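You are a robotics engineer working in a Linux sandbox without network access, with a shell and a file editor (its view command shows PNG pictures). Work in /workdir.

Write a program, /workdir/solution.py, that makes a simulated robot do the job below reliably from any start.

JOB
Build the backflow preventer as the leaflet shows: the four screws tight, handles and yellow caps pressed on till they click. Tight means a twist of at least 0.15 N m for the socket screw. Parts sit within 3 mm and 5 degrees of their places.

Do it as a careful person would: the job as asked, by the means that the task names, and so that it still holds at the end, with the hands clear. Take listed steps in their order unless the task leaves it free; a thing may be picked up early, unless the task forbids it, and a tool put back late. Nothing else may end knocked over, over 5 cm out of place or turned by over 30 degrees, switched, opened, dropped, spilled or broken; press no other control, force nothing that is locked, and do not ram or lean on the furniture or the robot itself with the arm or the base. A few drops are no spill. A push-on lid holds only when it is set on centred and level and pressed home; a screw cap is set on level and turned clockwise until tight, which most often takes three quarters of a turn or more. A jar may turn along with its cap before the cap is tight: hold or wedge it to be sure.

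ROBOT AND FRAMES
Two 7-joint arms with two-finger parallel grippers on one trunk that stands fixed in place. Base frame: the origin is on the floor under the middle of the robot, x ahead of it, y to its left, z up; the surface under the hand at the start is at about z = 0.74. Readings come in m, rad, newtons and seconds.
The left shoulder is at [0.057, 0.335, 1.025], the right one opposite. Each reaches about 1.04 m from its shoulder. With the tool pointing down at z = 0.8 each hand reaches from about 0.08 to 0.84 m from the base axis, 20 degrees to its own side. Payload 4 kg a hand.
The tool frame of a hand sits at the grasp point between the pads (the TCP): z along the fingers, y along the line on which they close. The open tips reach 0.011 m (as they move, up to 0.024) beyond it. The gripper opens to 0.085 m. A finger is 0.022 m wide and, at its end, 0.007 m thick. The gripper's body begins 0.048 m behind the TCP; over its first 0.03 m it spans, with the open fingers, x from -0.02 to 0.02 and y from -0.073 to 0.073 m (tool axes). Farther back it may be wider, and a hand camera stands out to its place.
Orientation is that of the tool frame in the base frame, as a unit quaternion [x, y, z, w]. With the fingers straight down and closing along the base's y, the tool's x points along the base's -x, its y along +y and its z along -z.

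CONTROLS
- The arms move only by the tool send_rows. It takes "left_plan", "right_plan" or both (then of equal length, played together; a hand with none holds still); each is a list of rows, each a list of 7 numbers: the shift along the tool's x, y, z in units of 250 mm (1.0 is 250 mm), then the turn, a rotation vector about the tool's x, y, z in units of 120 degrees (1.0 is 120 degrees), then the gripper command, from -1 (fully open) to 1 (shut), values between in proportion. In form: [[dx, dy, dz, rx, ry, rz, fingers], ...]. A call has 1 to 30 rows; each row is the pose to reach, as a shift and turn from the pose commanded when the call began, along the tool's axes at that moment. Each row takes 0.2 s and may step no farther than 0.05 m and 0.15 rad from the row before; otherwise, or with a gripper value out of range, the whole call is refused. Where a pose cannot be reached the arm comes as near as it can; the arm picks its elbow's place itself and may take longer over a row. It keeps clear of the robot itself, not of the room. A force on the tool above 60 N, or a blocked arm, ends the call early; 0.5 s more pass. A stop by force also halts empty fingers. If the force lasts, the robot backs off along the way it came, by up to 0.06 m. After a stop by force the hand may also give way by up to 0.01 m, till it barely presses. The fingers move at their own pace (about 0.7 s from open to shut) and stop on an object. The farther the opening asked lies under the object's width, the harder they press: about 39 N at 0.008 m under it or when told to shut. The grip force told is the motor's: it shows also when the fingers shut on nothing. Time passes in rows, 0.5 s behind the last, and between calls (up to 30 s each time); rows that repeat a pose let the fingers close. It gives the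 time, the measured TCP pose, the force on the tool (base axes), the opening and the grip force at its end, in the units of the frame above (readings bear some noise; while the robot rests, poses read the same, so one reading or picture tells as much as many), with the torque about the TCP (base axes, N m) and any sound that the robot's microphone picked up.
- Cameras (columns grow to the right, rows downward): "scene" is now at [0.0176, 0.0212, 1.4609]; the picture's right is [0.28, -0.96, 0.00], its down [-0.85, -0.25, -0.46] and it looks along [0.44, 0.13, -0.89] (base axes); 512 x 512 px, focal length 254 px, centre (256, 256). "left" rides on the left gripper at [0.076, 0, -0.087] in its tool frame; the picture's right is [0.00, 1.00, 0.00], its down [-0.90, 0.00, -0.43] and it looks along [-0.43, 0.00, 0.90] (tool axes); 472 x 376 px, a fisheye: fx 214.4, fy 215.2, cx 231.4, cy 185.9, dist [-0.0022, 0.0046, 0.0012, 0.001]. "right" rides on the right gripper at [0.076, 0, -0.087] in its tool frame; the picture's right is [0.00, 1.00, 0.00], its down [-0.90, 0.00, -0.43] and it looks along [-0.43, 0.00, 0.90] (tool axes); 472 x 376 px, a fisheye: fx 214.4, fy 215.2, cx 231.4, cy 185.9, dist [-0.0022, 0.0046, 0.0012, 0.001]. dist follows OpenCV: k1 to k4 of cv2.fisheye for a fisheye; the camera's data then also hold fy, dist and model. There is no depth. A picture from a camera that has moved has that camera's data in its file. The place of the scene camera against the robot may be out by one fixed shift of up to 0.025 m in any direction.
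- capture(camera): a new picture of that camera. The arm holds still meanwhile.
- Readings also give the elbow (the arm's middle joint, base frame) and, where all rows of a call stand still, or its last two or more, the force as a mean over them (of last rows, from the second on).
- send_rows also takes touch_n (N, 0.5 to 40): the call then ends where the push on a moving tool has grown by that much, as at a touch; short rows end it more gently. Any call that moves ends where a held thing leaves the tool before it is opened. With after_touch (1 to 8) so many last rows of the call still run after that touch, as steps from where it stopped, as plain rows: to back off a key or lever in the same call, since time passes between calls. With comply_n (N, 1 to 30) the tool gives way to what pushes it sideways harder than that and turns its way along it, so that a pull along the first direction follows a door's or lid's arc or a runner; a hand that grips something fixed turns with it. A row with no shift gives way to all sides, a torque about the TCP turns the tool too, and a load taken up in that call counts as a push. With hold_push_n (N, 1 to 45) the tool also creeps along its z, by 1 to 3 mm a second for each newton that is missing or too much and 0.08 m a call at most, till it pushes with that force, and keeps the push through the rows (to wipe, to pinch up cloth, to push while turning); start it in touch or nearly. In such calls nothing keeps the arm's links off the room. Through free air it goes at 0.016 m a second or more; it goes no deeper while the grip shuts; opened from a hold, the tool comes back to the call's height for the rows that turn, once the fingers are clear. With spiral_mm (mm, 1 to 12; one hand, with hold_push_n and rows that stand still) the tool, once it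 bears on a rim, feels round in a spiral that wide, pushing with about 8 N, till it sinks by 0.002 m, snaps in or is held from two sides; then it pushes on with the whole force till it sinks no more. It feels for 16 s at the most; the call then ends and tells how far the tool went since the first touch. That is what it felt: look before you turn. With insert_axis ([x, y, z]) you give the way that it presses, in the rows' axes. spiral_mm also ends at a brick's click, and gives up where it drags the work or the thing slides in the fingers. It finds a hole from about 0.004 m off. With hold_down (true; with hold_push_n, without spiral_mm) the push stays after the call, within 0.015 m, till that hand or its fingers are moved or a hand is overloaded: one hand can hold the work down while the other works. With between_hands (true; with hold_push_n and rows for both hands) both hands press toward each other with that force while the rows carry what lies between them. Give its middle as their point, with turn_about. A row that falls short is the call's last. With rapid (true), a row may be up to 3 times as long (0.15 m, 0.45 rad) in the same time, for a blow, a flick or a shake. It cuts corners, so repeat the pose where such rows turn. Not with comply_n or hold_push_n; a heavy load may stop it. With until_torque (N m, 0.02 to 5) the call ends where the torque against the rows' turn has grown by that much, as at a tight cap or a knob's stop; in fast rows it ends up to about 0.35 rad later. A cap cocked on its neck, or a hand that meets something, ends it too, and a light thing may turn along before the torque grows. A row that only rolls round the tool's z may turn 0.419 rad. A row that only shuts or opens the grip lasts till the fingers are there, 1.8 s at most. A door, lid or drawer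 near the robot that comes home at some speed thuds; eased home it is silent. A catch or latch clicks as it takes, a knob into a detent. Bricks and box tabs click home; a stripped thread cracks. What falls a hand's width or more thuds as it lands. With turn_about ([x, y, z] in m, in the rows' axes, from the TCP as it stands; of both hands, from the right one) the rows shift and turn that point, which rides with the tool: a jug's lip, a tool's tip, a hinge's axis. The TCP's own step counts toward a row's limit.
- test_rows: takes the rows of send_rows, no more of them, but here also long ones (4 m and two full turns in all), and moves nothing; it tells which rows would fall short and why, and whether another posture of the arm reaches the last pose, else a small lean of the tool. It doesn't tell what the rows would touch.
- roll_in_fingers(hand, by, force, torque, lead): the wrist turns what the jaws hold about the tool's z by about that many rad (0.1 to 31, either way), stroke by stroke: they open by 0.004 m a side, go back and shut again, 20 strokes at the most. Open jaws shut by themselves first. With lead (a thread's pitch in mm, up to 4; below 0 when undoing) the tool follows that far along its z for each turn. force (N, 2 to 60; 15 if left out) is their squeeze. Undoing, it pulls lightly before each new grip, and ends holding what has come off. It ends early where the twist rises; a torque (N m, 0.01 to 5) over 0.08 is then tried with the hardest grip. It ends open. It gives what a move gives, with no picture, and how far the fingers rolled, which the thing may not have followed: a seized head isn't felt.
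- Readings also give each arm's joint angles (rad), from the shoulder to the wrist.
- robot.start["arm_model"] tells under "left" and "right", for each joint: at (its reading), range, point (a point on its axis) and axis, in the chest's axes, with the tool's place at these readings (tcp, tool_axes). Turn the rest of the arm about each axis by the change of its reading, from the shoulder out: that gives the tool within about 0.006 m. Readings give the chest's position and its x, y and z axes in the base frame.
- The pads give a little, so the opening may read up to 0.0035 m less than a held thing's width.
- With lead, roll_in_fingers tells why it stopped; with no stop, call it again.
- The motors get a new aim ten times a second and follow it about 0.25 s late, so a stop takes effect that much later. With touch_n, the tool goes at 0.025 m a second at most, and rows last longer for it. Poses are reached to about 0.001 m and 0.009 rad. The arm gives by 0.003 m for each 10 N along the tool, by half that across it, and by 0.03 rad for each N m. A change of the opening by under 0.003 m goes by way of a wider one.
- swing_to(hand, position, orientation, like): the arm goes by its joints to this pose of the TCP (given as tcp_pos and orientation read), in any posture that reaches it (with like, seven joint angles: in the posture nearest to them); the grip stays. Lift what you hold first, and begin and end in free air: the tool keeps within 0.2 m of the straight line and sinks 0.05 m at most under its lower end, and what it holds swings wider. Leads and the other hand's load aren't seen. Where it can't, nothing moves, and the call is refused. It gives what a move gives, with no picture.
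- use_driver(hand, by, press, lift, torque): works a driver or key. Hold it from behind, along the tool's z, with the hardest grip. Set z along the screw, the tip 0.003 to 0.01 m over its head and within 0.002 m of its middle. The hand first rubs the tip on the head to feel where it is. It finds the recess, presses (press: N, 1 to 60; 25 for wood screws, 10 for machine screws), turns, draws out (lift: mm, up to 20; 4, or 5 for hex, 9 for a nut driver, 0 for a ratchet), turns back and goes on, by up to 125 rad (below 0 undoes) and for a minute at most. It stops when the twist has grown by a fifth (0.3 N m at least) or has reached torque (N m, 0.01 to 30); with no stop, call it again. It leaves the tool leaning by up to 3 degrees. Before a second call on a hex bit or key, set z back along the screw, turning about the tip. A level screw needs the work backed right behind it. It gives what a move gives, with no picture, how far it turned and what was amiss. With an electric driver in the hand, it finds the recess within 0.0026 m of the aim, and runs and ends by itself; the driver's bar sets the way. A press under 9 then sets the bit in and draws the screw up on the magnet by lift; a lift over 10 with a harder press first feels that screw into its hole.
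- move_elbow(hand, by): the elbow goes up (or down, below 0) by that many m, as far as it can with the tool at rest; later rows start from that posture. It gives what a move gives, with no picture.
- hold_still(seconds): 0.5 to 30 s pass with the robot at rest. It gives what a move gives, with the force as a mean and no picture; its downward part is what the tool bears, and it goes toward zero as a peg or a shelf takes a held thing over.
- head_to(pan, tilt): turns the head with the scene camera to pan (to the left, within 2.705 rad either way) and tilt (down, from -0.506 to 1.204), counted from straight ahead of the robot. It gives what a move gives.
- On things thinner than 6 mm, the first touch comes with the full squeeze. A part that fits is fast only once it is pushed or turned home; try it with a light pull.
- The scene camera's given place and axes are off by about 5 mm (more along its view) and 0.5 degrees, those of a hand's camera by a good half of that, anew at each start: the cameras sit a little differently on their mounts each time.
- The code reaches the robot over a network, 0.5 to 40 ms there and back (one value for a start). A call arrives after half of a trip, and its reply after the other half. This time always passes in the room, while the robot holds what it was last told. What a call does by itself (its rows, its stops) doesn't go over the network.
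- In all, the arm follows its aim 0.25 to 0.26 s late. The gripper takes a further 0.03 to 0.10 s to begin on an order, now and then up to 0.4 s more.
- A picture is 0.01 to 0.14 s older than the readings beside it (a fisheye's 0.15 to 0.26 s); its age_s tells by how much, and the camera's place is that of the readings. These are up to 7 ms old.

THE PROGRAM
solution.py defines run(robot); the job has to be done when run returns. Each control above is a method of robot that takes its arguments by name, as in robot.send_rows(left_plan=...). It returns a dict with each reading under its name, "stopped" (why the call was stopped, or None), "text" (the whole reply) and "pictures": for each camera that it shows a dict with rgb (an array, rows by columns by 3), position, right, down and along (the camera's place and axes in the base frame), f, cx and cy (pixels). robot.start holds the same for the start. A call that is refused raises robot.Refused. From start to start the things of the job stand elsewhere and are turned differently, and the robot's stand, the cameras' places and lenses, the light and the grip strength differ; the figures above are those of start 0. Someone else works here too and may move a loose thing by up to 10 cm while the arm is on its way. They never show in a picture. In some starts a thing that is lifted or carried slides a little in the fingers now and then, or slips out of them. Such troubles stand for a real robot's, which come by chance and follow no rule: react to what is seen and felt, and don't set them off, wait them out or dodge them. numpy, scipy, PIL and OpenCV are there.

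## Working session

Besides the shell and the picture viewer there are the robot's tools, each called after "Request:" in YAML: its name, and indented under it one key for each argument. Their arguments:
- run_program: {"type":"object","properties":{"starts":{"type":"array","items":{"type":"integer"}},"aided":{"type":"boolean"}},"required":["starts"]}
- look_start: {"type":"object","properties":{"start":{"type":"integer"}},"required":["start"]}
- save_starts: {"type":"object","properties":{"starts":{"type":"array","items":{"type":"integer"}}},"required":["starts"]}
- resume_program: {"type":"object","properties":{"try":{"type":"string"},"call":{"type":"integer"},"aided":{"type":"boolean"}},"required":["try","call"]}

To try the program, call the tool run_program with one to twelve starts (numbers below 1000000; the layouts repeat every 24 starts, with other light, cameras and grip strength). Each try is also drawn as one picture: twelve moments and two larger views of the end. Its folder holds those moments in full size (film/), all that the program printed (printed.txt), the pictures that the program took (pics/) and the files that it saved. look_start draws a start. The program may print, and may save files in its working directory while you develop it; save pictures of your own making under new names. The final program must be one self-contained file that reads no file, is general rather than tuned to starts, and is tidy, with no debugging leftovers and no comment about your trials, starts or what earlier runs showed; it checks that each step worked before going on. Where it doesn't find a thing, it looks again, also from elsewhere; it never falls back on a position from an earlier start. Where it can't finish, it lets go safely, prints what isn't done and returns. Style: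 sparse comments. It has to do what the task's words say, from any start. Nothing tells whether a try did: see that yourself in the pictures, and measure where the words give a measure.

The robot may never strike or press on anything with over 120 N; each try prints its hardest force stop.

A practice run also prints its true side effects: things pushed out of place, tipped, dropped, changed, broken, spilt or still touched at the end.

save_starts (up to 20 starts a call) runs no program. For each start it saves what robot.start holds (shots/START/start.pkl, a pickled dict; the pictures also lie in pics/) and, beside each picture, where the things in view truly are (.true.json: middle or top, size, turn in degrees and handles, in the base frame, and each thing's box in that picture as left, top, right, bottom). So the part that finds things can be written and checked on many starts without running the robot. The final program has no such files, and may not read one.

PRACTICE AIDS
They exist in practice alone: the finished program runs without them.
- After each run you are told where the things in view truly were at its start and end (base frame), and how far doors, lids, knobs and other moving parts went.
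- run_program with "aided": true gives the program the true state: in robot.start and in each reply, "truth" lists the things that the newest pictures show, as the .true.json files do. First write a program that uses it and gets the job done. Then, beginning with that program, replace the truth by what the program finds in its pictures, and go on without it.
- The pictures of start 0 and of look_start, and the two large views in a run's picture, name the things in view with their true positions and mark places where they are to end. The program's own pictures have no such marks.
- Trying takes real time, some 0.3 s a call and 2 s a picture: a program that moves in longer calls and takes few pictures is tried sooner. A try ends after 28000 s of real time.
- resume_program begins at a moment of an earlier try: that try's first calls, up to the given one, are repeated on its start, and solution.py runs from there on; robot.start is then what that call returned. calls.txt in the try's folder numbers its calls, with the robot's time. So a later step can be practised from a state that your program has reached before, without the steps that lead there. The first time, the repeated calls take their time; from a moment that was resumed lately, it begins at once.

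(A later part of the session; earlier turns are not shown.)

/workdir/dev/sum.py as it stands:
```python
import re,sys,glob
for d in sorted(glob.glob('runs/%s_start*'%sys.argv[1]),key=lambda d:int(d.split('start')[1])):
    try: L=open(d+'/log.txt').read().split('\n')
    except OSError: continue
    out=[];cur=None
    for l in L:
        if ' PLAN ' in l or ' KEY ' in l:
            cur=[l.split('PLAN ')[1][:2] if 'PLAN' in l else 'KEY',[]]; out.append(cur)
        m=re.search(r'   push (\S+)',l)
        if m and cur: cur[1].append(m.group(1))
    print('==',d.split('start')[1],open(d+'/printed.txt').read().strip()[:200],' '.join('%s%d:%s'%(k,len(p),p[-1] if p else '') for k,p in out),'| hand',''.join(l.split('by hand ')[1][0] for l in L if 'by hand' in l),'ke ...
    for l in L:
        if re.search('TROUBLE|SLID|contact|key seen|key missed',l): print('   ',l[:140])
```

Request:
run_program:
  starts: [84,85,86,87,88,89,90,91,92,93,94,95]

```text
start 84: the program ran to its end; ended at 1371 s after 622 calls; force stops 0; side effects: none; picture: runs/034_start84/film.png
truly, at the start (base frame, m): check seat middle [0.697, 0.148, 0.75], turned -41.0 degrees; check poppet middle [0.529, 0.211, 0.756], turned -100.0 degrees; check seat middle [0.412, -0.18, 0.75], turned 176.0 degrees; check poppet middle [0.563, 0.033, 0.756], turned 71.0 degrees; cover gasket middle [0.547, 0.336, 0.759], turned -94.0 degrees; domed cover middle [0.425, 0.29, 0.756], turned -90.0 degrees; socket screw middle [0.388, 0.066, 0.756], turned -152.0 degrees; socket screw middle [0.439, -0.003, 0.756], turned -146.0 degrees; socket screw middle [0.382, -0.074, 0.756], turned -43.0 degrees; socket screw middle [0.385, -0.004, 0.756], turned -11.0 degrees; wing handle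 middle [0.464, 0.108, 0.749], turned -115.0 degrees; wing handle middle [0.541, 0.145, 0.749], turned -123.0 degrees; test cap middle [0.465, -0.044, 0.748], turned 0.0 degrees; test cap middle [0.484, 0.227, 0.748], turned 88.0 degrees; test cap middle [0.606, -0.023, 0.748], turned 136.0 degrees; screw block middle [0.53, -0.095, 0.753], turned -90.0 degrees
truly, at the end (base frame, m): cover gasket middle [0.645, 0.09, 0.801], turned 90.0 degrees; domed cover middle [0.644, 0.09, 0.819], turned -90.0 degrees; socket screw middle [0.663, 0.148, 0.808], turned -50.0 degrees; socket screw middle [0.663, 0.032, 0.808], turned -148.0 degrees; socket screw middle [0.627, 0.148, 0.808], turned -38.0 degrees; socket screw middle [0.627, 0.032, 0.808], turned -44.0 degrees; wing handle middle [0.645, -0.04, 0.807], turned -90.0 degrees; wing handle middle [0.645, 0.22, 0.807], turned 89.0 degrees; test cap middle [0.645, 0.0, 0.805], turned -56.0 degrees; test cap middle [0.645, 0.18, 0.805], turned 16.0 degrees; test cap middle [0.595, 0.09, 0.805], turned 139.0 degrees; green drip tube middle [0.463, -0.418, 0.744]; blue plug middle [0.562, -0.486, 0.747], turned -90.0 degrees; green plug middle [0.562, -0.442, 0.747], turned -90.0 degrees; green plug middle [0.562, -0.394, 0.747], turned -90.0 degrees; red drip tube middle [0.463, -0.326, 0.744]

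start 85: the program ran to its end; ended at 2797 s after 1191 calls; force stops 0; side effects: none; picture: runs/034_start85/film.png
truly, at the start (base frame, m): check seat middle [0.392, -0.124, 0.75], turned -107.0 degrees; check poppet middle [0.417, 0.044, 0.756], turned 163.0 degrees; check seat middle [0.491, 0.033, 0.75], turned 77.0 degrees; check poppet middle [0.364, 0.078, 0.756], turned -90.0 degrees; cover gasket middle [0.511, 0.278, 0.759], turned -91.0 degrees; domed cover middle [0.376, 0.271, 0.756], turned -95.0 degrees; socket screw middle [0.458, 0.176, 0.756], turned 156.0 degrees; socket screw middle [0.512, 0.143, 0.756], turned 19.0 degrees; socket screw middle [0.5, 0.095, 0.756], turned 132.0 degrees; socket screw middle [0.467, -0.024, 0.756], turned 23.0 degrees; wing handle middle [0.563, -0.186, 0.749], turned 15.0 degrees; wing handle middle [0.415, 0.125, 0.749], turned -90.0 degrees; test cap middle [0.347, -0.055, 0.748], turned 162.0 degrees; test cap middle [0.403, -0.031, 0.748], turned -159.0 degrees; test cap middle [0.434, -0.205, 0.748], turned -143.0 degrees; yellow plug middle [0.511, -0.26, 0.747], turned -90.0 degrees
truly, at the end (base frame, m): cover gasket middle [0.376, 0.272, 0.741], turned -96.0 degrees; domed cover middle [0.594, 0.04, 0.818], turned -90.0 degrees; socket screw middle [0.458, 0.176, 0.756], turned 156.0 degrees; socket screw middle [0.512, 0.143, 0.756], turned 19.0 degrees; socket screw middle [0.5, 0.095, 0.756], turned 132.0 degrees; socket screw middle [0.467, -0.024, 0.756], turned 23.0 degrees; wing handle middle [0.563, -0.186, 0.749], turned 15.0 degrees; wing handle middle [0.415, 0.125, 0.749], turned -90.0 degrees; test cap middle [0.347, -0.055, 0.748], turned 162.0 degrees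; test cap middle [0.403, -0.031, 0.748], turned -159.0 degrees; test cap middle [0.434, -0.205, 0.748], turned -143.0 degrees; blue plug middle [0.512, -0.536, 0.747], turned -90.0 degrees; green drip tube middle [0.412, -0.468, 0.744]; green plug middle [0.511, -0.492, 0.747], turned -90.0 degrees; green plug middle [0.511, -0.444, 0.747], turned -90.0 degrees; red plug middle [0.511, -0.4, 0.747], turned -90.0 degrees
Not done: the fingers missed the screw. Still to fit: screw, handle, cap. The screws are not tight.

start 86: the program ran to its end; ended at 1316 s after 598 calls; force stops 0; side effects: none; picture: runs/034_start86/film.png
truly, at the start (base frame, m): check seat middle [0.33, -0.229, 0.75], turned -175.0 degrees; check poppet middle [0.634, -0.095, 0.756], turned -23.0 degrees; check seat middle [0.552, -0.048, 0.75], turned 42.0 degrees; check poppet middle [0.352, -0.092, 0.756], turned 69.0 degrees; cover gasket middle [0.434, 0.142, 0.759], turned -125.0 degrees; domed cover middle [0.412, 0.02, 0.756], turned -5.0 degrees; socket screw middle [0.354, -0.18, 0.756], turned 108.0 degrees; socket screw middle [0.425, -0.043, 0.756], turned -53.0 degrees; socket screw middle [0.526, -0.16, 0.756], turned -113.0 degrees; socket screw middle [0.542, 0.05, 0.756], turned 107.0 degrees; wing handle middle [0.548, 0.093, 0.749], turned 154.0 degrees; wing handle middle [0.549, -0.261, 0.749], turned -4.0 degrees; test cap middle [0.313, 0.138, 0.748], turned -123.0 degrees; test cap middle [0.397, -0.25, 0.748], turned 149.0 degrees; test cap middle [0.502, -0.061, 0.748], turned -64.0 degrees; tee hex key middle [0.6, 0.224, 0.808], turned 9.0 degrees
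truly, at the end (base frame, m): cover gasket middle [0.596, -0.01, 0.801], turned -90.0 degrees; domed cover middle [0.594, -0.01, 0.819], turned 90.0 degrees; socket screw middle [0.613, -0.068, 0.808], turned 129.0 degrees; socket screw middle [0.577, 0.048, 0.808], turned -12.0 degrees; socket screw middle [0.577, -0.068, 0.808], turned 168.0 degrees; wing handle middle [0.595, 0.12, 0.807], turned -90.0 degrees; wing handle middle [0.595, -0.14, 0.807], turned 89.0 degrees; test cap middle [0.595, -0.1, 0.805], turned -164.0 degrees; test cap middle [0.545, -0.01, 0.805], turned -94.0 degrees; green drip tube middle [0.413, -0.518, 0.744]; blue plug middle [0.512, -0.586, 0.747], turned -90.0 degrees; green plug middle [0.512, -0.542, 0.747], turned -90.0 degrees; green plug middle [0.512, -0.494, 0.747], turned -90.0 degrees; red drip tube middle [0.413, -0.426, 0.744]; red plug middle [0.512, -0.45, 0.747], turned -90.0 degrees; red plug middle [0.512, -0.402, 0.747], turned -90.0 degrees

start 87: the program ran to its end; ended at 1206 s after 580 calls; force stops 0; side effects: none; picture: runs/034_start87/film.png
truly, at the start (base frame, m): check seat middle [0.347, -0.128, 0.75], turned 134.0 degrees; check poppet middle [0.281, -0.17, 0.756], turned 14.0 degrees; check seat middle [0.327, -0.067, 0.75], turned 94.0 degrees; check poppet middle [0.376, 0.112, 0.756], turned 174.0 degrees; cover gasket middle [0.421, 0.225, 0.759], turned -120.0 degrees; domed cover middle [0.293, 0.152, 0.756], turned -92.0 degrees; socket screw middle [0.259, -0.093, 0.756], turned -50.0 degrees; socket screw middle [0.397, 0.046, 0.756], turned -141.0 degrees; socket screw middle [0.449, 0.084, 0.756], turned 58.0 degrees; socket screw middle [0.454, 0.011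, 0.756], turned -83.0 degrees; wing handle middle [0.291, -0.232, 0.749], turned 84.0 degrees; wing handle middle [0.378, -0.266, 0.749], turned 79.0 degrees; test cap middle [0.41, -0.038, 0.748], turned 178.0 degrees; test cap middle [0.348, -0.187, 0.748], turned -53.0 degrees; test cap middle [0.292, 0.029, 0.748], turned 45.0 degrees; tee hex key middle [0.581, 0.2, 0.808], turned -5.0 degrees
truly, at the end (base frame, m): cover gasket middle [0.545, -0.01, 0.801], turned -90.0 degrees; domed cover middle [0.545, -0.011, 0.819], turned -91.0 degrees; socket screw middle [0.563, -0.068, 0.808], turned -25.0 degrees; socket screw middle [0.527, -0.068, 0.808], turned -135.0 degrees; socket screw middle [0.527, 0.048, 0.808], turned 113.0 degrees; wing handle middle [0.545, 0.12, 0.807], turned 90.0 degrees; wing handle middle [0.545, -0.14, 0.807], turned 91.0 degrees; test cap middle [0.545, -0.1, 0.805], turned 128.0 degrees; test cap middle [0.495, -0.01, 0.805], turned 90.0 degrees; blue plug middle [0.462, -0.586, 0.747], turned -90.0 degrees; green plug middle [0.461, -0.542, 0.747], turned -90.0 degrees; green drip tube middle [0.362, -0.518, 0.744]; green plug middle [0.461, -0.494, 0.747], turned -90.0 degrees; red plug middle [0.461, -0.45, 0.747], turned -90.0 degrees; red drip tube middle [0.362, -0.426, 0.744]; red plug middle [0.461, -0.402, 0.747], turned -90.0 degrees

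start 88: the program ran to its end; ended at 1592 s after 745 calls; force stops 0; side effects: none; picture: runs/034_start88/film.png
truly, at the start (base frame, m): check seat middle [0.374, 0.133, 0.75], turned 52.0 degrees; check seat middle [0.404, -0.125, 0.75], turned -179.0 degrees; check poppet middle [0.543, 0.108, 0.756], turned 13.0 degrees; cover gasket middle [0.504, 0.346, 0.759], turned -79.0 degrees; domed cover middle [0.404, 0.322, 0.756], turned -86.0 degrees; socket screw middle [0.59, -0.125, 0.756], turned -17.0 degrees; socket screw middle [0.526, 0.196, 0.756], turned -167.0 degrees; socket screw middle [0.542, 0.066, 0.756], turned -80.0 degrees; socket screw middle [0.39, 0.074, 0.756], turned 27.0 degrees; wing handle middle [0.447, 0.044, 0.749], turned 36.0 degrees; wing handle middle [0.457, 0.189, 0.749], turned -71.0 degrees; test cap middle [0.592, 0.222, 0.748], turned -180.0 degrees; test cap middle [0.577, 0.056, 0.748], turned 125.0 degrees; test cap middle [0.455, 0.121, 0.748], turned -144.0 degrees; yellow drip tube middle [0.462, -0.184, 0.744]; screw block middle [0.53, -0.045, 0.753], turned -90.0 degrees
truly, at the end (base frame, m): cover gasket middle [0.645, 0.14, 0.801], turned -90.0 degrees; domed cover middle [0.645, 0.14, 0.819], turned -90.0 degrees; socket screw middle [0.627, 0.082, 0.808], turned 34.0 degrees; socket screw middle [0.627, 0.198, 0.808], turned 165.0 degrees; socket screw middle [0.663, 0.082, 0.808], turned -57.0 degrees; socket screw middle [0.663, 0.198, 0.808], turned 139.0 degrees; wing handle middle [0.645, 0.27, 0.807], turned -90.0 degrees; wing handle middle [0.645, 0.01, 0.807], turned -90.0 degrees; test cap middle [0.595, 0.14, 0.805], turned -169.0 degrees; test cap middle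 [0.645, 0.05, 0.805], turned 34.0 degrees; test cap middle [0.645, 0.23, 0.805], turned 161.0 degrees; blue plug middle [0.562, -0.436, 0.747], turned -90.0 degrees; green drip tube middle [0.462, -0.368, 0.744]; green plug middle [0.561, -0.392, 0.747], turned -90.0 degrees; gasket rest middle [0.505, 0.346, 0.749], turned -80.0 degrees; rubber patch middle [0.435, -0.845, 0.748], turned -90.0 degrees

start 89: the program ran to its end; ended at 1411 s after 631 calls; force stops 0; side effects: none; picture: runs/034_start89/film.png
truly, at the start (base frame, m): check seat middle [0.489, 0.301, 0.75], turned 66.0 degrees; check poppet middle [0.306, -0.073, 0.756], turned 73.0 degrees; check seat middle [0.366, -0.105, 0.75], turned 67.0 degrees; check poppet middle [0.488, -0.076, 0.756], turned 178.0 degrees; cover gasket middle [0.417, 0.235, 0.759], turned -92.0 degrees; domed cover middle [0.297, 0.297, 0.756], turned 134.0 degrees; socket screw middle [0.302, 0.042, 0.756], turned 114.0 degrees; socket screw middle [0.406, 0.133, 0.756], turned 49.0 degrees; socket screw middle [0.365, -0.162, 0.756], turned 75.0 degrees; socket screw middle [0.306, -0.283, 0.756], turned -178.0 degrees; wing handle middle [0.387, 0.03, 0.749], turned 3.0 degrees; wing handle middle [0.483, 0.087, 0.749], turned -30.0 degrees; test cap middle [0.416, 0.07, 0.748], turned -143.0 degrees; test cap middle [0.553, -0.18, 0.748], turned -66.0 degrees; test cap middle [0.342, 0.188, 0.748], turned 132.0 degrees; screw block middle [0.43, -0.095, 0.753], turned -90.0 degrees
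truly, at the end (base frame, m): cover gasket middle [0.545, 0.091, 0.801], turned -90.0 degrees; domed cover middle [0.545, 0.09, 0.819], turned 90.0 degrees; socket screw middle [0.527, 0.148, 0.808], turned 154.0 degrees; socket screw middle [0.527, 0.032, 0.808], turned 49.0 degrees; socket screw middle [0.563, 0.032, 0.808], turned -124.0 degrees; wing handle middle [0.545, -0.04, 0.807], turned -90.0 degrees; wing handle middle [0.545, 0.22, 0.807], turned -90.0 degrees; test cap middle [0.495, 0.09, 0.805], turned -21.0 degrees; test cap middle [0.545, 0.0, 0.805], turned 162.0 degrees; blue plug middle [0.462, -0.486, 0.747], turned -90.0 degrees; green plug middle [0.461, -0.442, 0.747], turned -90.0 degrees; green drip tube middle [0.362, -0.418, 0.744]; green plug middle [0.461, -0.394, 0.747], turned -90.0 degrees; tee hex key middle [0.578, 0.35, 0.808], turned 11.0 degrees; red plug middle [0.461, -0.35, 0.747], turned -90.0 degrees; red drip tube middle [0.362, -0.326, 0.744]

start 90: the program ran to its end; ended at 1374 s after 644 calls; force stops 0; side effects: none; picture: runs/034_start90/film.png
truly, at the start (base frame, m): check seat middle [0.383, 0.033, 0.75], turned -178.0 degrees; check poppet middle [0.644, 0.179, 0.756], turned 149.0 degrees; check seat middle [0.39, -0.048, 0.75], turned -48.0 degrees; check poppet middle [0.539, -0.015, 0.756], turned -63.0 degrees; cover gasket middle [0.503, 0.309, 0.759], turned -81.0 degrees; domed cover middle [0.376, 0.283, 0.756], turned -102.0 degrees; socket screw middle [0.419, 0.082, 0.756], turned 57.0 degrees; socket screw middle [0.334, -0.081, 0.756], turned 39.0 degrees; socket screw middle [0.659, 0.107, 0.756], turned -53.0 degrees; socket screw middle [0.456, 0.164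, 0.756], turned 92.0 degrees; wing handle middle [0.534, 0.046, 0.749], turned -135.0 degrees; wing handle middle [0.35, 0.153, 0.749], turned 87.0 degrees; test cap middle [0.528, 0.103, 0.748], turned -44.0 degrees; test cap middle [0.576, -0.149, 0.748], turned -2.0 degrees; test cap middle [0.406, -0.147, 0.748], turned -41.0 degrees; screw block middle [0.48, -0.095, 0.753], turned -90.0 degrees
truly, at the end (base frame, m): cover gasket middle [0.594, 0.091, 0.801], turned -90.0 degrees; domed cover middle [0.594, 0.091, 0.819], turned -90.0 degrees; socket screw middle [0.577, 0.032, 0.808], turned 56.0 degrees; socket screw middle [0.577, 0.148, 0.808], turned 48.0 degrees; socket screw middle [0.613, 0.032, 0.808], turned 144.0 degrees; wing handle middle [0.595, 0.22, 0.807], turned 89.0 degrees; wing handle middle [0.595, -0.04, 0.807], turned 90.0 degrees; test cap middle [0.595, 0.0, 0.805], turned -47.0 degrees; test cap middle [0.545, 0.09, 0.805], turned 94.0 degrees; blue plug middle [0.512, -0.486, 0.747], turned -90.0 degrees; green drip tube middle [0.413, -0.418, 0.744]; green plug middle [0.512, -0.442, 0.747], turned -90.0 degrees; green plug middle [0.512, -0.394, 0.747], turned -90.0 degrees; red plug middle [0.512, -0.35, 0.747], turned -90.0 degrees; red drip tube middle [0.413, -0.326, 0.744]; tee hex key middle [0.613, 0.313, 0.808], turned -11.0 degrees

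start 91: the program ran to its end; ended at 1557 s after 707 calls; force stops 0; side effects: none; picture: runs/034_start91/film.png
truly, at the start (base frame, m): check seat middle [0.336, -0.201, 0.75], turned 83.0 degrees; check poppet middle [0.543, 0.161, 0.756], turned 6.0 degrees; check seat middle [0.389, -0.132, 0.75], turned 145.0 degrees; check poppet middle [0.476, -0.014, 0.756], turned 75.0 degrees; cover gasket middle [0.472, 0.253, 0.759], turned -91.0 degrees; domed cover middle [0.373, 0.25, 0.756], turned 109.0 degrees; socket screw middle [0.334, -0.093, 0.756], turned 137.0 degrees; socket screw middle [0.371, -0.062, 0.756], turned -21.0 degrees; socket screw middle [0.472, 0.049, 0.756], turned 76.0 degrees; socket screw middle [0.538, -0.16, 0.756], turned -150.0 degrees; wing handle middle [0.381, 0.052, 0.749], turned -109.0 degrees; wing handle middle [0.396, -0.2, 0.749], turned 141.0 degrees; test cap middle [0.347, 0.11, 0.748], turned -77.0 degrees; test cap middle [0.492, 0.107, 0.748], turned -136.0 degrees; test cap middle [0.568, -0.024, 0.748], turned 91.0 degrees; yellow plug middle [0.512, -0.26, 0.747], turned -90.0 degrees
truly, at the end (base frame, m): cover gasket middle [0.596, 0.04, 0.801], turned -90.0 degrees; domed cover middle [0.595, 0.04, 0.819], turned 90.0 degrees; socket screw middle [0.577, -0.018, 0.808], turned -2.0 degrees; socket screw middle [0.613, -0.018, 0.808], turned 137.0 degrees; socket screw middle [0.577, 0.098, 0.808], turned -62.0 degrees; wing handle middle [0.595, 0.17, 0.807], turned -90.0 degrees; wing handle middle [0.595, -0.09, 0.807], turned 89.0 degrees; test cap middle [0.545, 0.04, 0.805], turned -137.0 degrees; test cap middle [0.595, -0.05, 0.805], turned 163.0 degrees; test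 cap middle [0.595, 0.13, 0.805], turned -178.0 degrees; blue plug middle [0.512, -0.536, 0.747], turned -90.0 degrees; green drip tube middle [0.413, -0.468, 0.744]; green plug middle [0.512, -0.492, 0.747], turned -90.0 degrees; green plug middle [0.512, -0.444, 0.747], turned -90.0 degrees; red drip tube middle [0.413, -0.376, 0.744]; red plug middle [0.512, -0.4, 0.747], turned -90.0 degrees

start 92: the program ran to its end; ended at 1338 s after 570 calls; force stops 0; side effects: none; picture: runs/034_start92/film.png
truly, at the start (base frame, m): check seat middle [0.386, -0.063, 0.75], turned 75.0 degrees; check poppet middle [0.568, 0.158, 0.756], turned 100.0 degrees; check seat middle [0.346, 0.251, 0.75], turned -2.0 degrees; check poppet middle [0.444, -0.094, 0.756], turned -95.0 degrees; cover gasket middle [0.526, 0.293, 0.759], turned -89.0 degrees; domed cover middle [0.439, 0.312, 0.756], turned -98.0 degrees; socket screw middle [0.596, 0.03, 0.756], turned 107.0 degrees; socket screw middle [0.551, 0.102, 0.756], turned -81.0 degrees; socket screw middle [0.624, -0.181, 0.756], turned -28.0 degrees; wing handle middle [0.46, 0.073, 0.749], turned 63.0 degrees; wing handle middle [0.375, 0.068, 0.749], turned 69.0 degrees; test cap middle [0.643, -0.147, 0.748], turned 175.0 degrees; yellow drip tube middle [0.462, -0.234, 0.744]; tee hex key middle [0.642, 0.308, 0.808], turned 8.0 degrees; screw block middle [0.53, -0.095, 0.753], turned -90.0 degrees; yellow plug middle [0.561, -0.21, 0.747], turned -90.0 degrees
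truly, at the end (base frame, m): cover gasket middle [0.644, 0.089, 0.801], turned -90.0 degrees; domed cover middle [0.645, 0.09, 0.819], turned 90.0 degrees; socket screw middle [0.627, 0.148, 0.808], turned 52.0 degrees; socket screw middle [0.627, 0.032, 0.808], turned 10.0 degrees; socket screw middle [0.663, 0.032, 0.808], turned -50.0 degrees; wing handle middle [0.645, 0.22, 0.807], turned 90.0 degrees; wing handle middle [0.645, -0.04, 0.807], turned 90.0 degrees; test cap middle [0.645, 0.0, 0.805], turned -110.0 degrees; test cap middle [0.645, 0.18, 0.805], turned -125.0 degrees; test cap middle [0.595, 0.09, 0.805], turned -34.0 degrees; green drip tube middle [0.462, -0.418, 0.744]; blue plug middle [0.562, -0.486, 0.747], turned -90.0 degrees; green plug middle [0.561, -0.442, 0.747], turned -90.0 degrees; green plug middle [0.561, -0.394, 0.747], turned -90.0 degrees; red drip tube middle [0.462, -0.326, 0.744]; red plug middle [0.561, -0.35, 0.747], turned -90.0 degrees

start 93: the program ran to its end; ended at 1523 s after 683 calls; force stops 0; side effects: none; picture: runs/034_start93/film.png
truly, at the start (base frame, m): check seat middle [0.321, 0.111, 0.75], turned 175.0 degrees; check poppet middle [0.356, 0.03, 0.756], turned 68.0 degrees; check seat middle [0.454, 0.086, 0.75], turned -167.0 degrees; check poppet middle [0.385, -0.022, 0.756], turned 157.0 degrees; cover gasket middle [0.441, 0.274, 0.759], turned -100.0 degrees; domed cover middle [0.271, 0.225, 0.756], turned 70.0 degrees; socket screw middle [0.311, -0.032, 0.756], turned -165.0 degrees; socket screw middle [0.401, 0.076, 0.756], turned 21.0 degrees; socket screw middle [0.42, 0.128, 0.756], turned -174.0 degrees; socket screw middle [0.28, -0.181, 0.756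], turned -99.0 degrees; wing handle middle [0.256, 0.082, 0.749], turned -140.0 degrees; wing handle middle [0.55, -0.065, 0.749], turned -57.0 degrees; test cap middle [0.237, 0.019, 0.748], turned -76.0 degrees; test cap middle [0.465, 0.151, 0.748], turned 152.0 degrees; test cap middle [0.271, -0.091, 0.748], turned -71.0 degrees; tee hex key middle [0.577, 0.249, 0.808], turned -22.0 degrees
truly, at the end (base frame, m): cover gasket middle [0.495, 0.04, 0.801], turned 90.0 degrees; domed cover middle [0.495, 0.04, 0.819], turned -89.0 degrees; socket screw middle [0.477, -0.018, 0.808], turned 176.0 degrees; socket screw middle [0.513, -0.018, 0.808], turned 10.0 degrees; socket screw middle [0.477, 0.098, 0.808], turned -80.0 degrees; wing handle middle [0.495, 0.17, 0.807], turned -89.0 degrees; wing handle middle [0.495, -0.09, 0.807], turned 89.0 degrees; test cap middle [0.495, 0.13, 0.805], turned -46.0 degrees; test cap middle [0.495, -0.05, 0.805], turned -124.0 degrees; test cap middle [0.445, 0.04, 0.805], turned -8.0 degrees; blue plug middle [0.412, -0.536, 0.747], turned -90.0 degrees; green plug middle [0.411, -0.492, 0.747], turned -90.0 degrees; green plug middle [0.411, -0.444, 0.747], turned -90.0 degrees; green drip tube middle [0.312, -0.468, 0.744]; red plug middle [0.411, -0.4, 0.747], turned -90.0 degrees; red drip tube middle [0.312, -0.376, 0.744]

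start 94: the program ran to its end; ended at 1155 s after 510 calls; force stops 0; side effects: none; picture: runs/034_start94/film.png
truly, at the start (base frame, m): check seat middle [0.529, 0.137, 0.75], turned 146.0 degrees; check seat middle [0.601, 0.085, 0.75], turned -9.0 degrees; check poppet middle [0.699, 0.053, 0.756], turned -40.0 degrees; cover gasket middle [0.439, 0.216, 0.759], turned -41.0 degrees; domed cover middle [0.392, 0.133, 0.756], turned -46.0 degrees; socket screw middle [0.543, 0.064, 0.756], turned -124.0 degrees; socket screw middle [0.594, 0.147, 0.756], turned 154.0 degrees; socket screw middle [0.693, -0.123, 0.756], turned -109.0 degrees; socket screw middle [0.71, -0.181, 0.756], turned 178.0 degrees; wing handle middle [0.611, -0.07, 0.749], turned 17.0 degrees; wing handle middle [0.484, -0.01, 0.749], turned 125.0 degrees; test cap middle [0.389, 0.049, 0.748], turned -123.0 degrees; test cap middle [0.682, -0.207, 0.748], turned 172.0 degrees; test cap middle [0.596, -0.001, 0.748], turned 53.0 degrees; tee hex key middle [0.534, 0.403, 0.808], turned 44.0 degrees; key block middle [0.534, 0.403, 0.761], turned 44.0 degrees
truly, at the end (base frame, m): cover gasket middle [0.676, 0.167, 0.801], turned -46.0 degrees; domed cover middle [0.676, 0.166, 0.819], turned -45.0 degrees; socket screw middle [0.622, 0.194, 0.808], turned -97.0 degrees; socket screw middle [0.647, 0.22, 0.808], turned 98.0 degrees; socket screw middle [0.729, 0.138, 0.808], turned -136.0 degrees; socket screw middle [0.704, 0.112, 0.808], turned -179.0 degrees; wing handle middle [0.767, 0.074, 0.807], turned -45.0 degrees; wing handle middle [0.583, 0.258, 0.807], turned 135.0 degrees; test cap middle [0.612, 0.23, 0.805], turned -120.0 degrees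; test cap middle [0.64, 0.131, 0.805], turned -160.0 degrees; test cap middle [0.739, 0.103, 0.805], turned 32.0 degrees; tee hex key middle [0.534, 0.403, 0.808], turned 44.0 degrees; key block middle [0.534, 0.403, 0.761], turned 44.0 degrees; gasket rest middle [0.439, 0.216, 0.749], turned -41.0 degrees

start 95: the program ran to its end; ended at 1980 s after 849 calls; force stops 0; side effects: none; picture: runs/034_start95/film.png
truly, at the start (base frame, m): check seat middle [0.628, -0.135, 0.75], turned 92.0 degrees; check poppet middle [0.629, 0.027, 0.756], turned 150.0 degrees; check seat middle [0.527, 0.175, 0.75], turned 57.0 degrees; check poppet middle [0.65, 0.102, 0.756], turned -91.0 degrees; cover gasket middle [0.42, 0.219, 0.759], turned -52.0 degrees; domed cover middle [0.364, 0.146, 0.756], turned -44.0 degrees; socket screw middle [0.699, -0.094, 0.756], turned -158.0 degrees; socket screw middle [0.534, 0.074, 0.756], turned -38.0 degrees; socket screw middle [0.591, -0.087, 0.756], turned -29.0 degrees; wing handle middle [0.874, -0.01, 0.749], turned 32.0 degrees; wing handle middle [0.663, -0.057, 0.749], turned -48.0 degrees; test cap middle [0.452, 0.032, 0.748], turned 65.0 degrees; test cap middle [0.533, 0.024, 0.748], turned -115.0 degrees; tee hex key middle [0.491, 0.361, 0.808], turned 53.0 degrees; gasket rest middle [0.42, 0.219, 0.749], turned -52.0 degrees; key block middle [0.491, 0.361, 0.761], turned 53.0 degrees
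truly, at the end (base frame, m): cover gasket middle [0.676, 0.166, 0.801], turned -45.0 degrees; domed cover middle [0.675, 0.166, 0.819], turned -45.0 degrees; socket screw middle [0.704, 0.112, 0.808], turned -47.0 degrees; socket screw middle [0.647, 0.22, 0.808], turned -38.0 degrees; socket screw middle [0.622, 0.194, 0.808], turned 10.0 degrees; wing handle middle [0.767, 0.074, 0.807], turned 135.0 degrees; wing handle middle [0.583, 0.258, 0.807], turned -44.0 degrees; test cap middle [0.612, 0.23, 0.805], turned 56.0 degrees; test cap middle [0.64, 0.131, 0.805], turned -48.0 degrees; test cap middle [0.739, 0.103, 0.805], turned -124.0 degrees; tee hex key middle [0.491, 0.359, 0.808], turned 52.0 degrees; key block middle [0.491, 0.361, 0.761], turned 53.0 degrees; gasket rest middle [0.42, 0.219, 0.749], turned -52.0 degrees
```

```bash
cd /workdir && python3 dev/sum.py 034 | cut -c1-400
```

```text
== 84  se2:-0.0 se3:-0.0 po2:-0.0 po2:0.0 ga2:0.9 co2:-0.1 sc2:0.2 sc2:0.2 sc2:-0.8 sc2:0.3 ha0: ha2:-0.3 ha2:-0.7 ca2:1.0 ca3:-0.4 ca3:-0.3 | hand TTTT keytight 0 snaps 5 thuds 0
    1082.5 #467 TROUBLE the handle is not where it was @1027
== 85 Not done: the fingers missed the screw. Still to fit: screw, handle, cap. The screws are not tight. se4:-0.1 se0: se3:0.3 po3:0.1 po3:-0.0 ga2:0.9 co55:4.7 co2:-0.0 sc0: sc0: sc0: sc0: sc0: | hand  keytight 0 snaps 0 thuds 0
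     156.0 #79 TROUBLE the seat is not where it was @267
     505.3 #274 TROUBLE the cover does not go in @713
     988.3 #463 TROUBLE no hand can take a screw to its place @1168
    1180.1 #531 TROUBLE no hand can take a screw to its place @1332
    1681.8 #738 TROUBLE no hand can take a screw to its place @1734
    1804.0 #792 TROUBLE no hand can take a screw to its place @1851
    1976.3 #868 TROUBLE no hand can take a screw to its place @2024
    2346.5 #1016 TROUBLE no hand can take a screw to its place @2362
    2604.9 #1116 TROUBLE no hand can take a screw to its place @2671
    2788.9 #1185 TROUBLE the fingers missed the screw @2877
== 86  se2:0.3 se0: se2:0.1 po2:0.0 po2:0.0 ga2:1.5 co2:-0.2 sc2:0.4 sc2:0.5 sc3:-0.7 sc6:0.4 ha2:-0.3 ha2:0.0 ca2:0.0 ca3:-0.2 ca2:1.1 | hand TTTT keytight 0 snaps 5 thuds 0
     165.8 #80 TROUBLE the seat is not where it was @258
== 87  se2:0.1 se2:-0.0 po2:-0.1 po2:-0.1 ga2:0.9 co2:0.0 sc2:0.1 sc2:0.5 sc2:0.2 sc2:0.5 ha4:0.2 ha2:0.2 ca3:-0.1 ca2:0.2 ca2:0.0 | hand TTTT keytight 0 snaps 5 thuds 0
== 88  se2:-0.2 se3:-0.2 po2:-0.2 po2:-0.6 ga2:1.8 co2:0.1 sc2:0.2 sc2:0.7 sc0: sc0: sc2:0.4 sc2:0.3 KEY2:0.0 ha3:-3.4 ha2:0.1 ca3:-2.6 ca3:-1.5 ca3:-0.6 | hand TTTF keytight 4 snaps 5 thuds 0
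     420.6 #231 TROUBLE the screw slipped out of the fingers @444
== 89  se4:0.2 se2:-0.1 po2:-0.2 po2:0.3 ga2:1.8 co2:-0.0 sc2:-0.0 sc2:-0.2 sc2:0.2 sc2:0.6 ha2:0.0 ha0: ha2:0.0 ca2:-0.2 ca2:-0.1 ca3:-0.3 | hand TTTT keytight 0 snaps 5 thuds 0
== 90  se0: se2:-0.2 se3:0.1 po2:0.2 po2:0.1 ga2:4.3 co2:-0.2 sc4:1.2 sc2:0.3 sc2:0.4 sc2:-0.7 ha2:0.2 ha2:0.3 ca3:-0.0 ca2:0.2 ca4:0.1 | hand TTTT keytight 0 snaps 5 thuds 0
     137.9 #63 TROUBLE the fingers missed the seat @256
== 91  se2:0.1 se3:0.0 po3:-0.1 po0: po2:0.2 ga2:1.3 co2:-0.1 sc2:0.6 sc2:0.6 sc2:0.3 sc5:0.4 KEY2:-0.1 ha2:0.1 ha2:0.0 ca3:-3.7 ca2:-0.0 ca0: ca4:-5.5 | hand TF keytight 4 snaps 5 thuds 0
     234.2 #124 TROUBLE the fingers missed the poppet @344
== 92  ca0: se2:-0.1 se2:0.1 po2:-0.1 po2:0.2 ga2:5.3 co2:-0.2 sc2:0.4 sc2:0.5 sc2:0.4 sc2:1.1 ha2:0.1 ha2:-0.3 ca3:-0.1 ca3:-0.2 ca0: ca3:0.0 | hand TTTT keytight 0 snaps 5 thuds 0
== 93  se2:-0.1 se2:-0.1 po2:-0.2 po2:0.1 ga0: ga3:0.3 co0: co17:0.5 sc2:0.5 sc2:0.2 sc2:0.6 sc2:0.4 ha3:0.0 ha2:0.1 ca2:0.2 ca2:-0.1 ca2:0.1 | hand TTTT keytight 0 snaps 5 thuds 0
     255.1 #137 TROUBLE the gasket slipped out of the fingers @324
     437.6 #208 TROUBLE the cover slipped out of the fingers @514
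     627.3 #282 SLID
== 94  se2:0.3 se3:0.0 po2:0.4 po2:0.0 ga2:1.7 co2:0.0 sc3:0.1 sc2:0.4 sc2:0.3 sc2:0.5 ha2:0.1 ha4:-0.1 ca3:-0.7 ca3:0.2 ca3:0.1 | hand TTTT keytight 0 snaps 5 thuds 0
== 95  se2:-0.1 se2:-0.1 po2:0.0 po0: po0: po2:-0.1 ga2:0.5 co0: co2:-0.2 sc2:0.6 sc2:0.0 sc2:0.5 sc0: sc0: sc0: sc2:0.7 KEY2:0.0 ha2:0.1 ha0: ha2:-0.0 ca2:0.2 ca3:-4.4 ca3:-3.0 | hand F keytight 4 snaps 5 thuds 1
     227.9 #119 TROUBLE the poppet slipped out of the fingers @307
     497.2 #231 TROUBLE the cover is not where it was @595
     755.0 #348 TROUBLE the screw slipped out of the fingers @876
```

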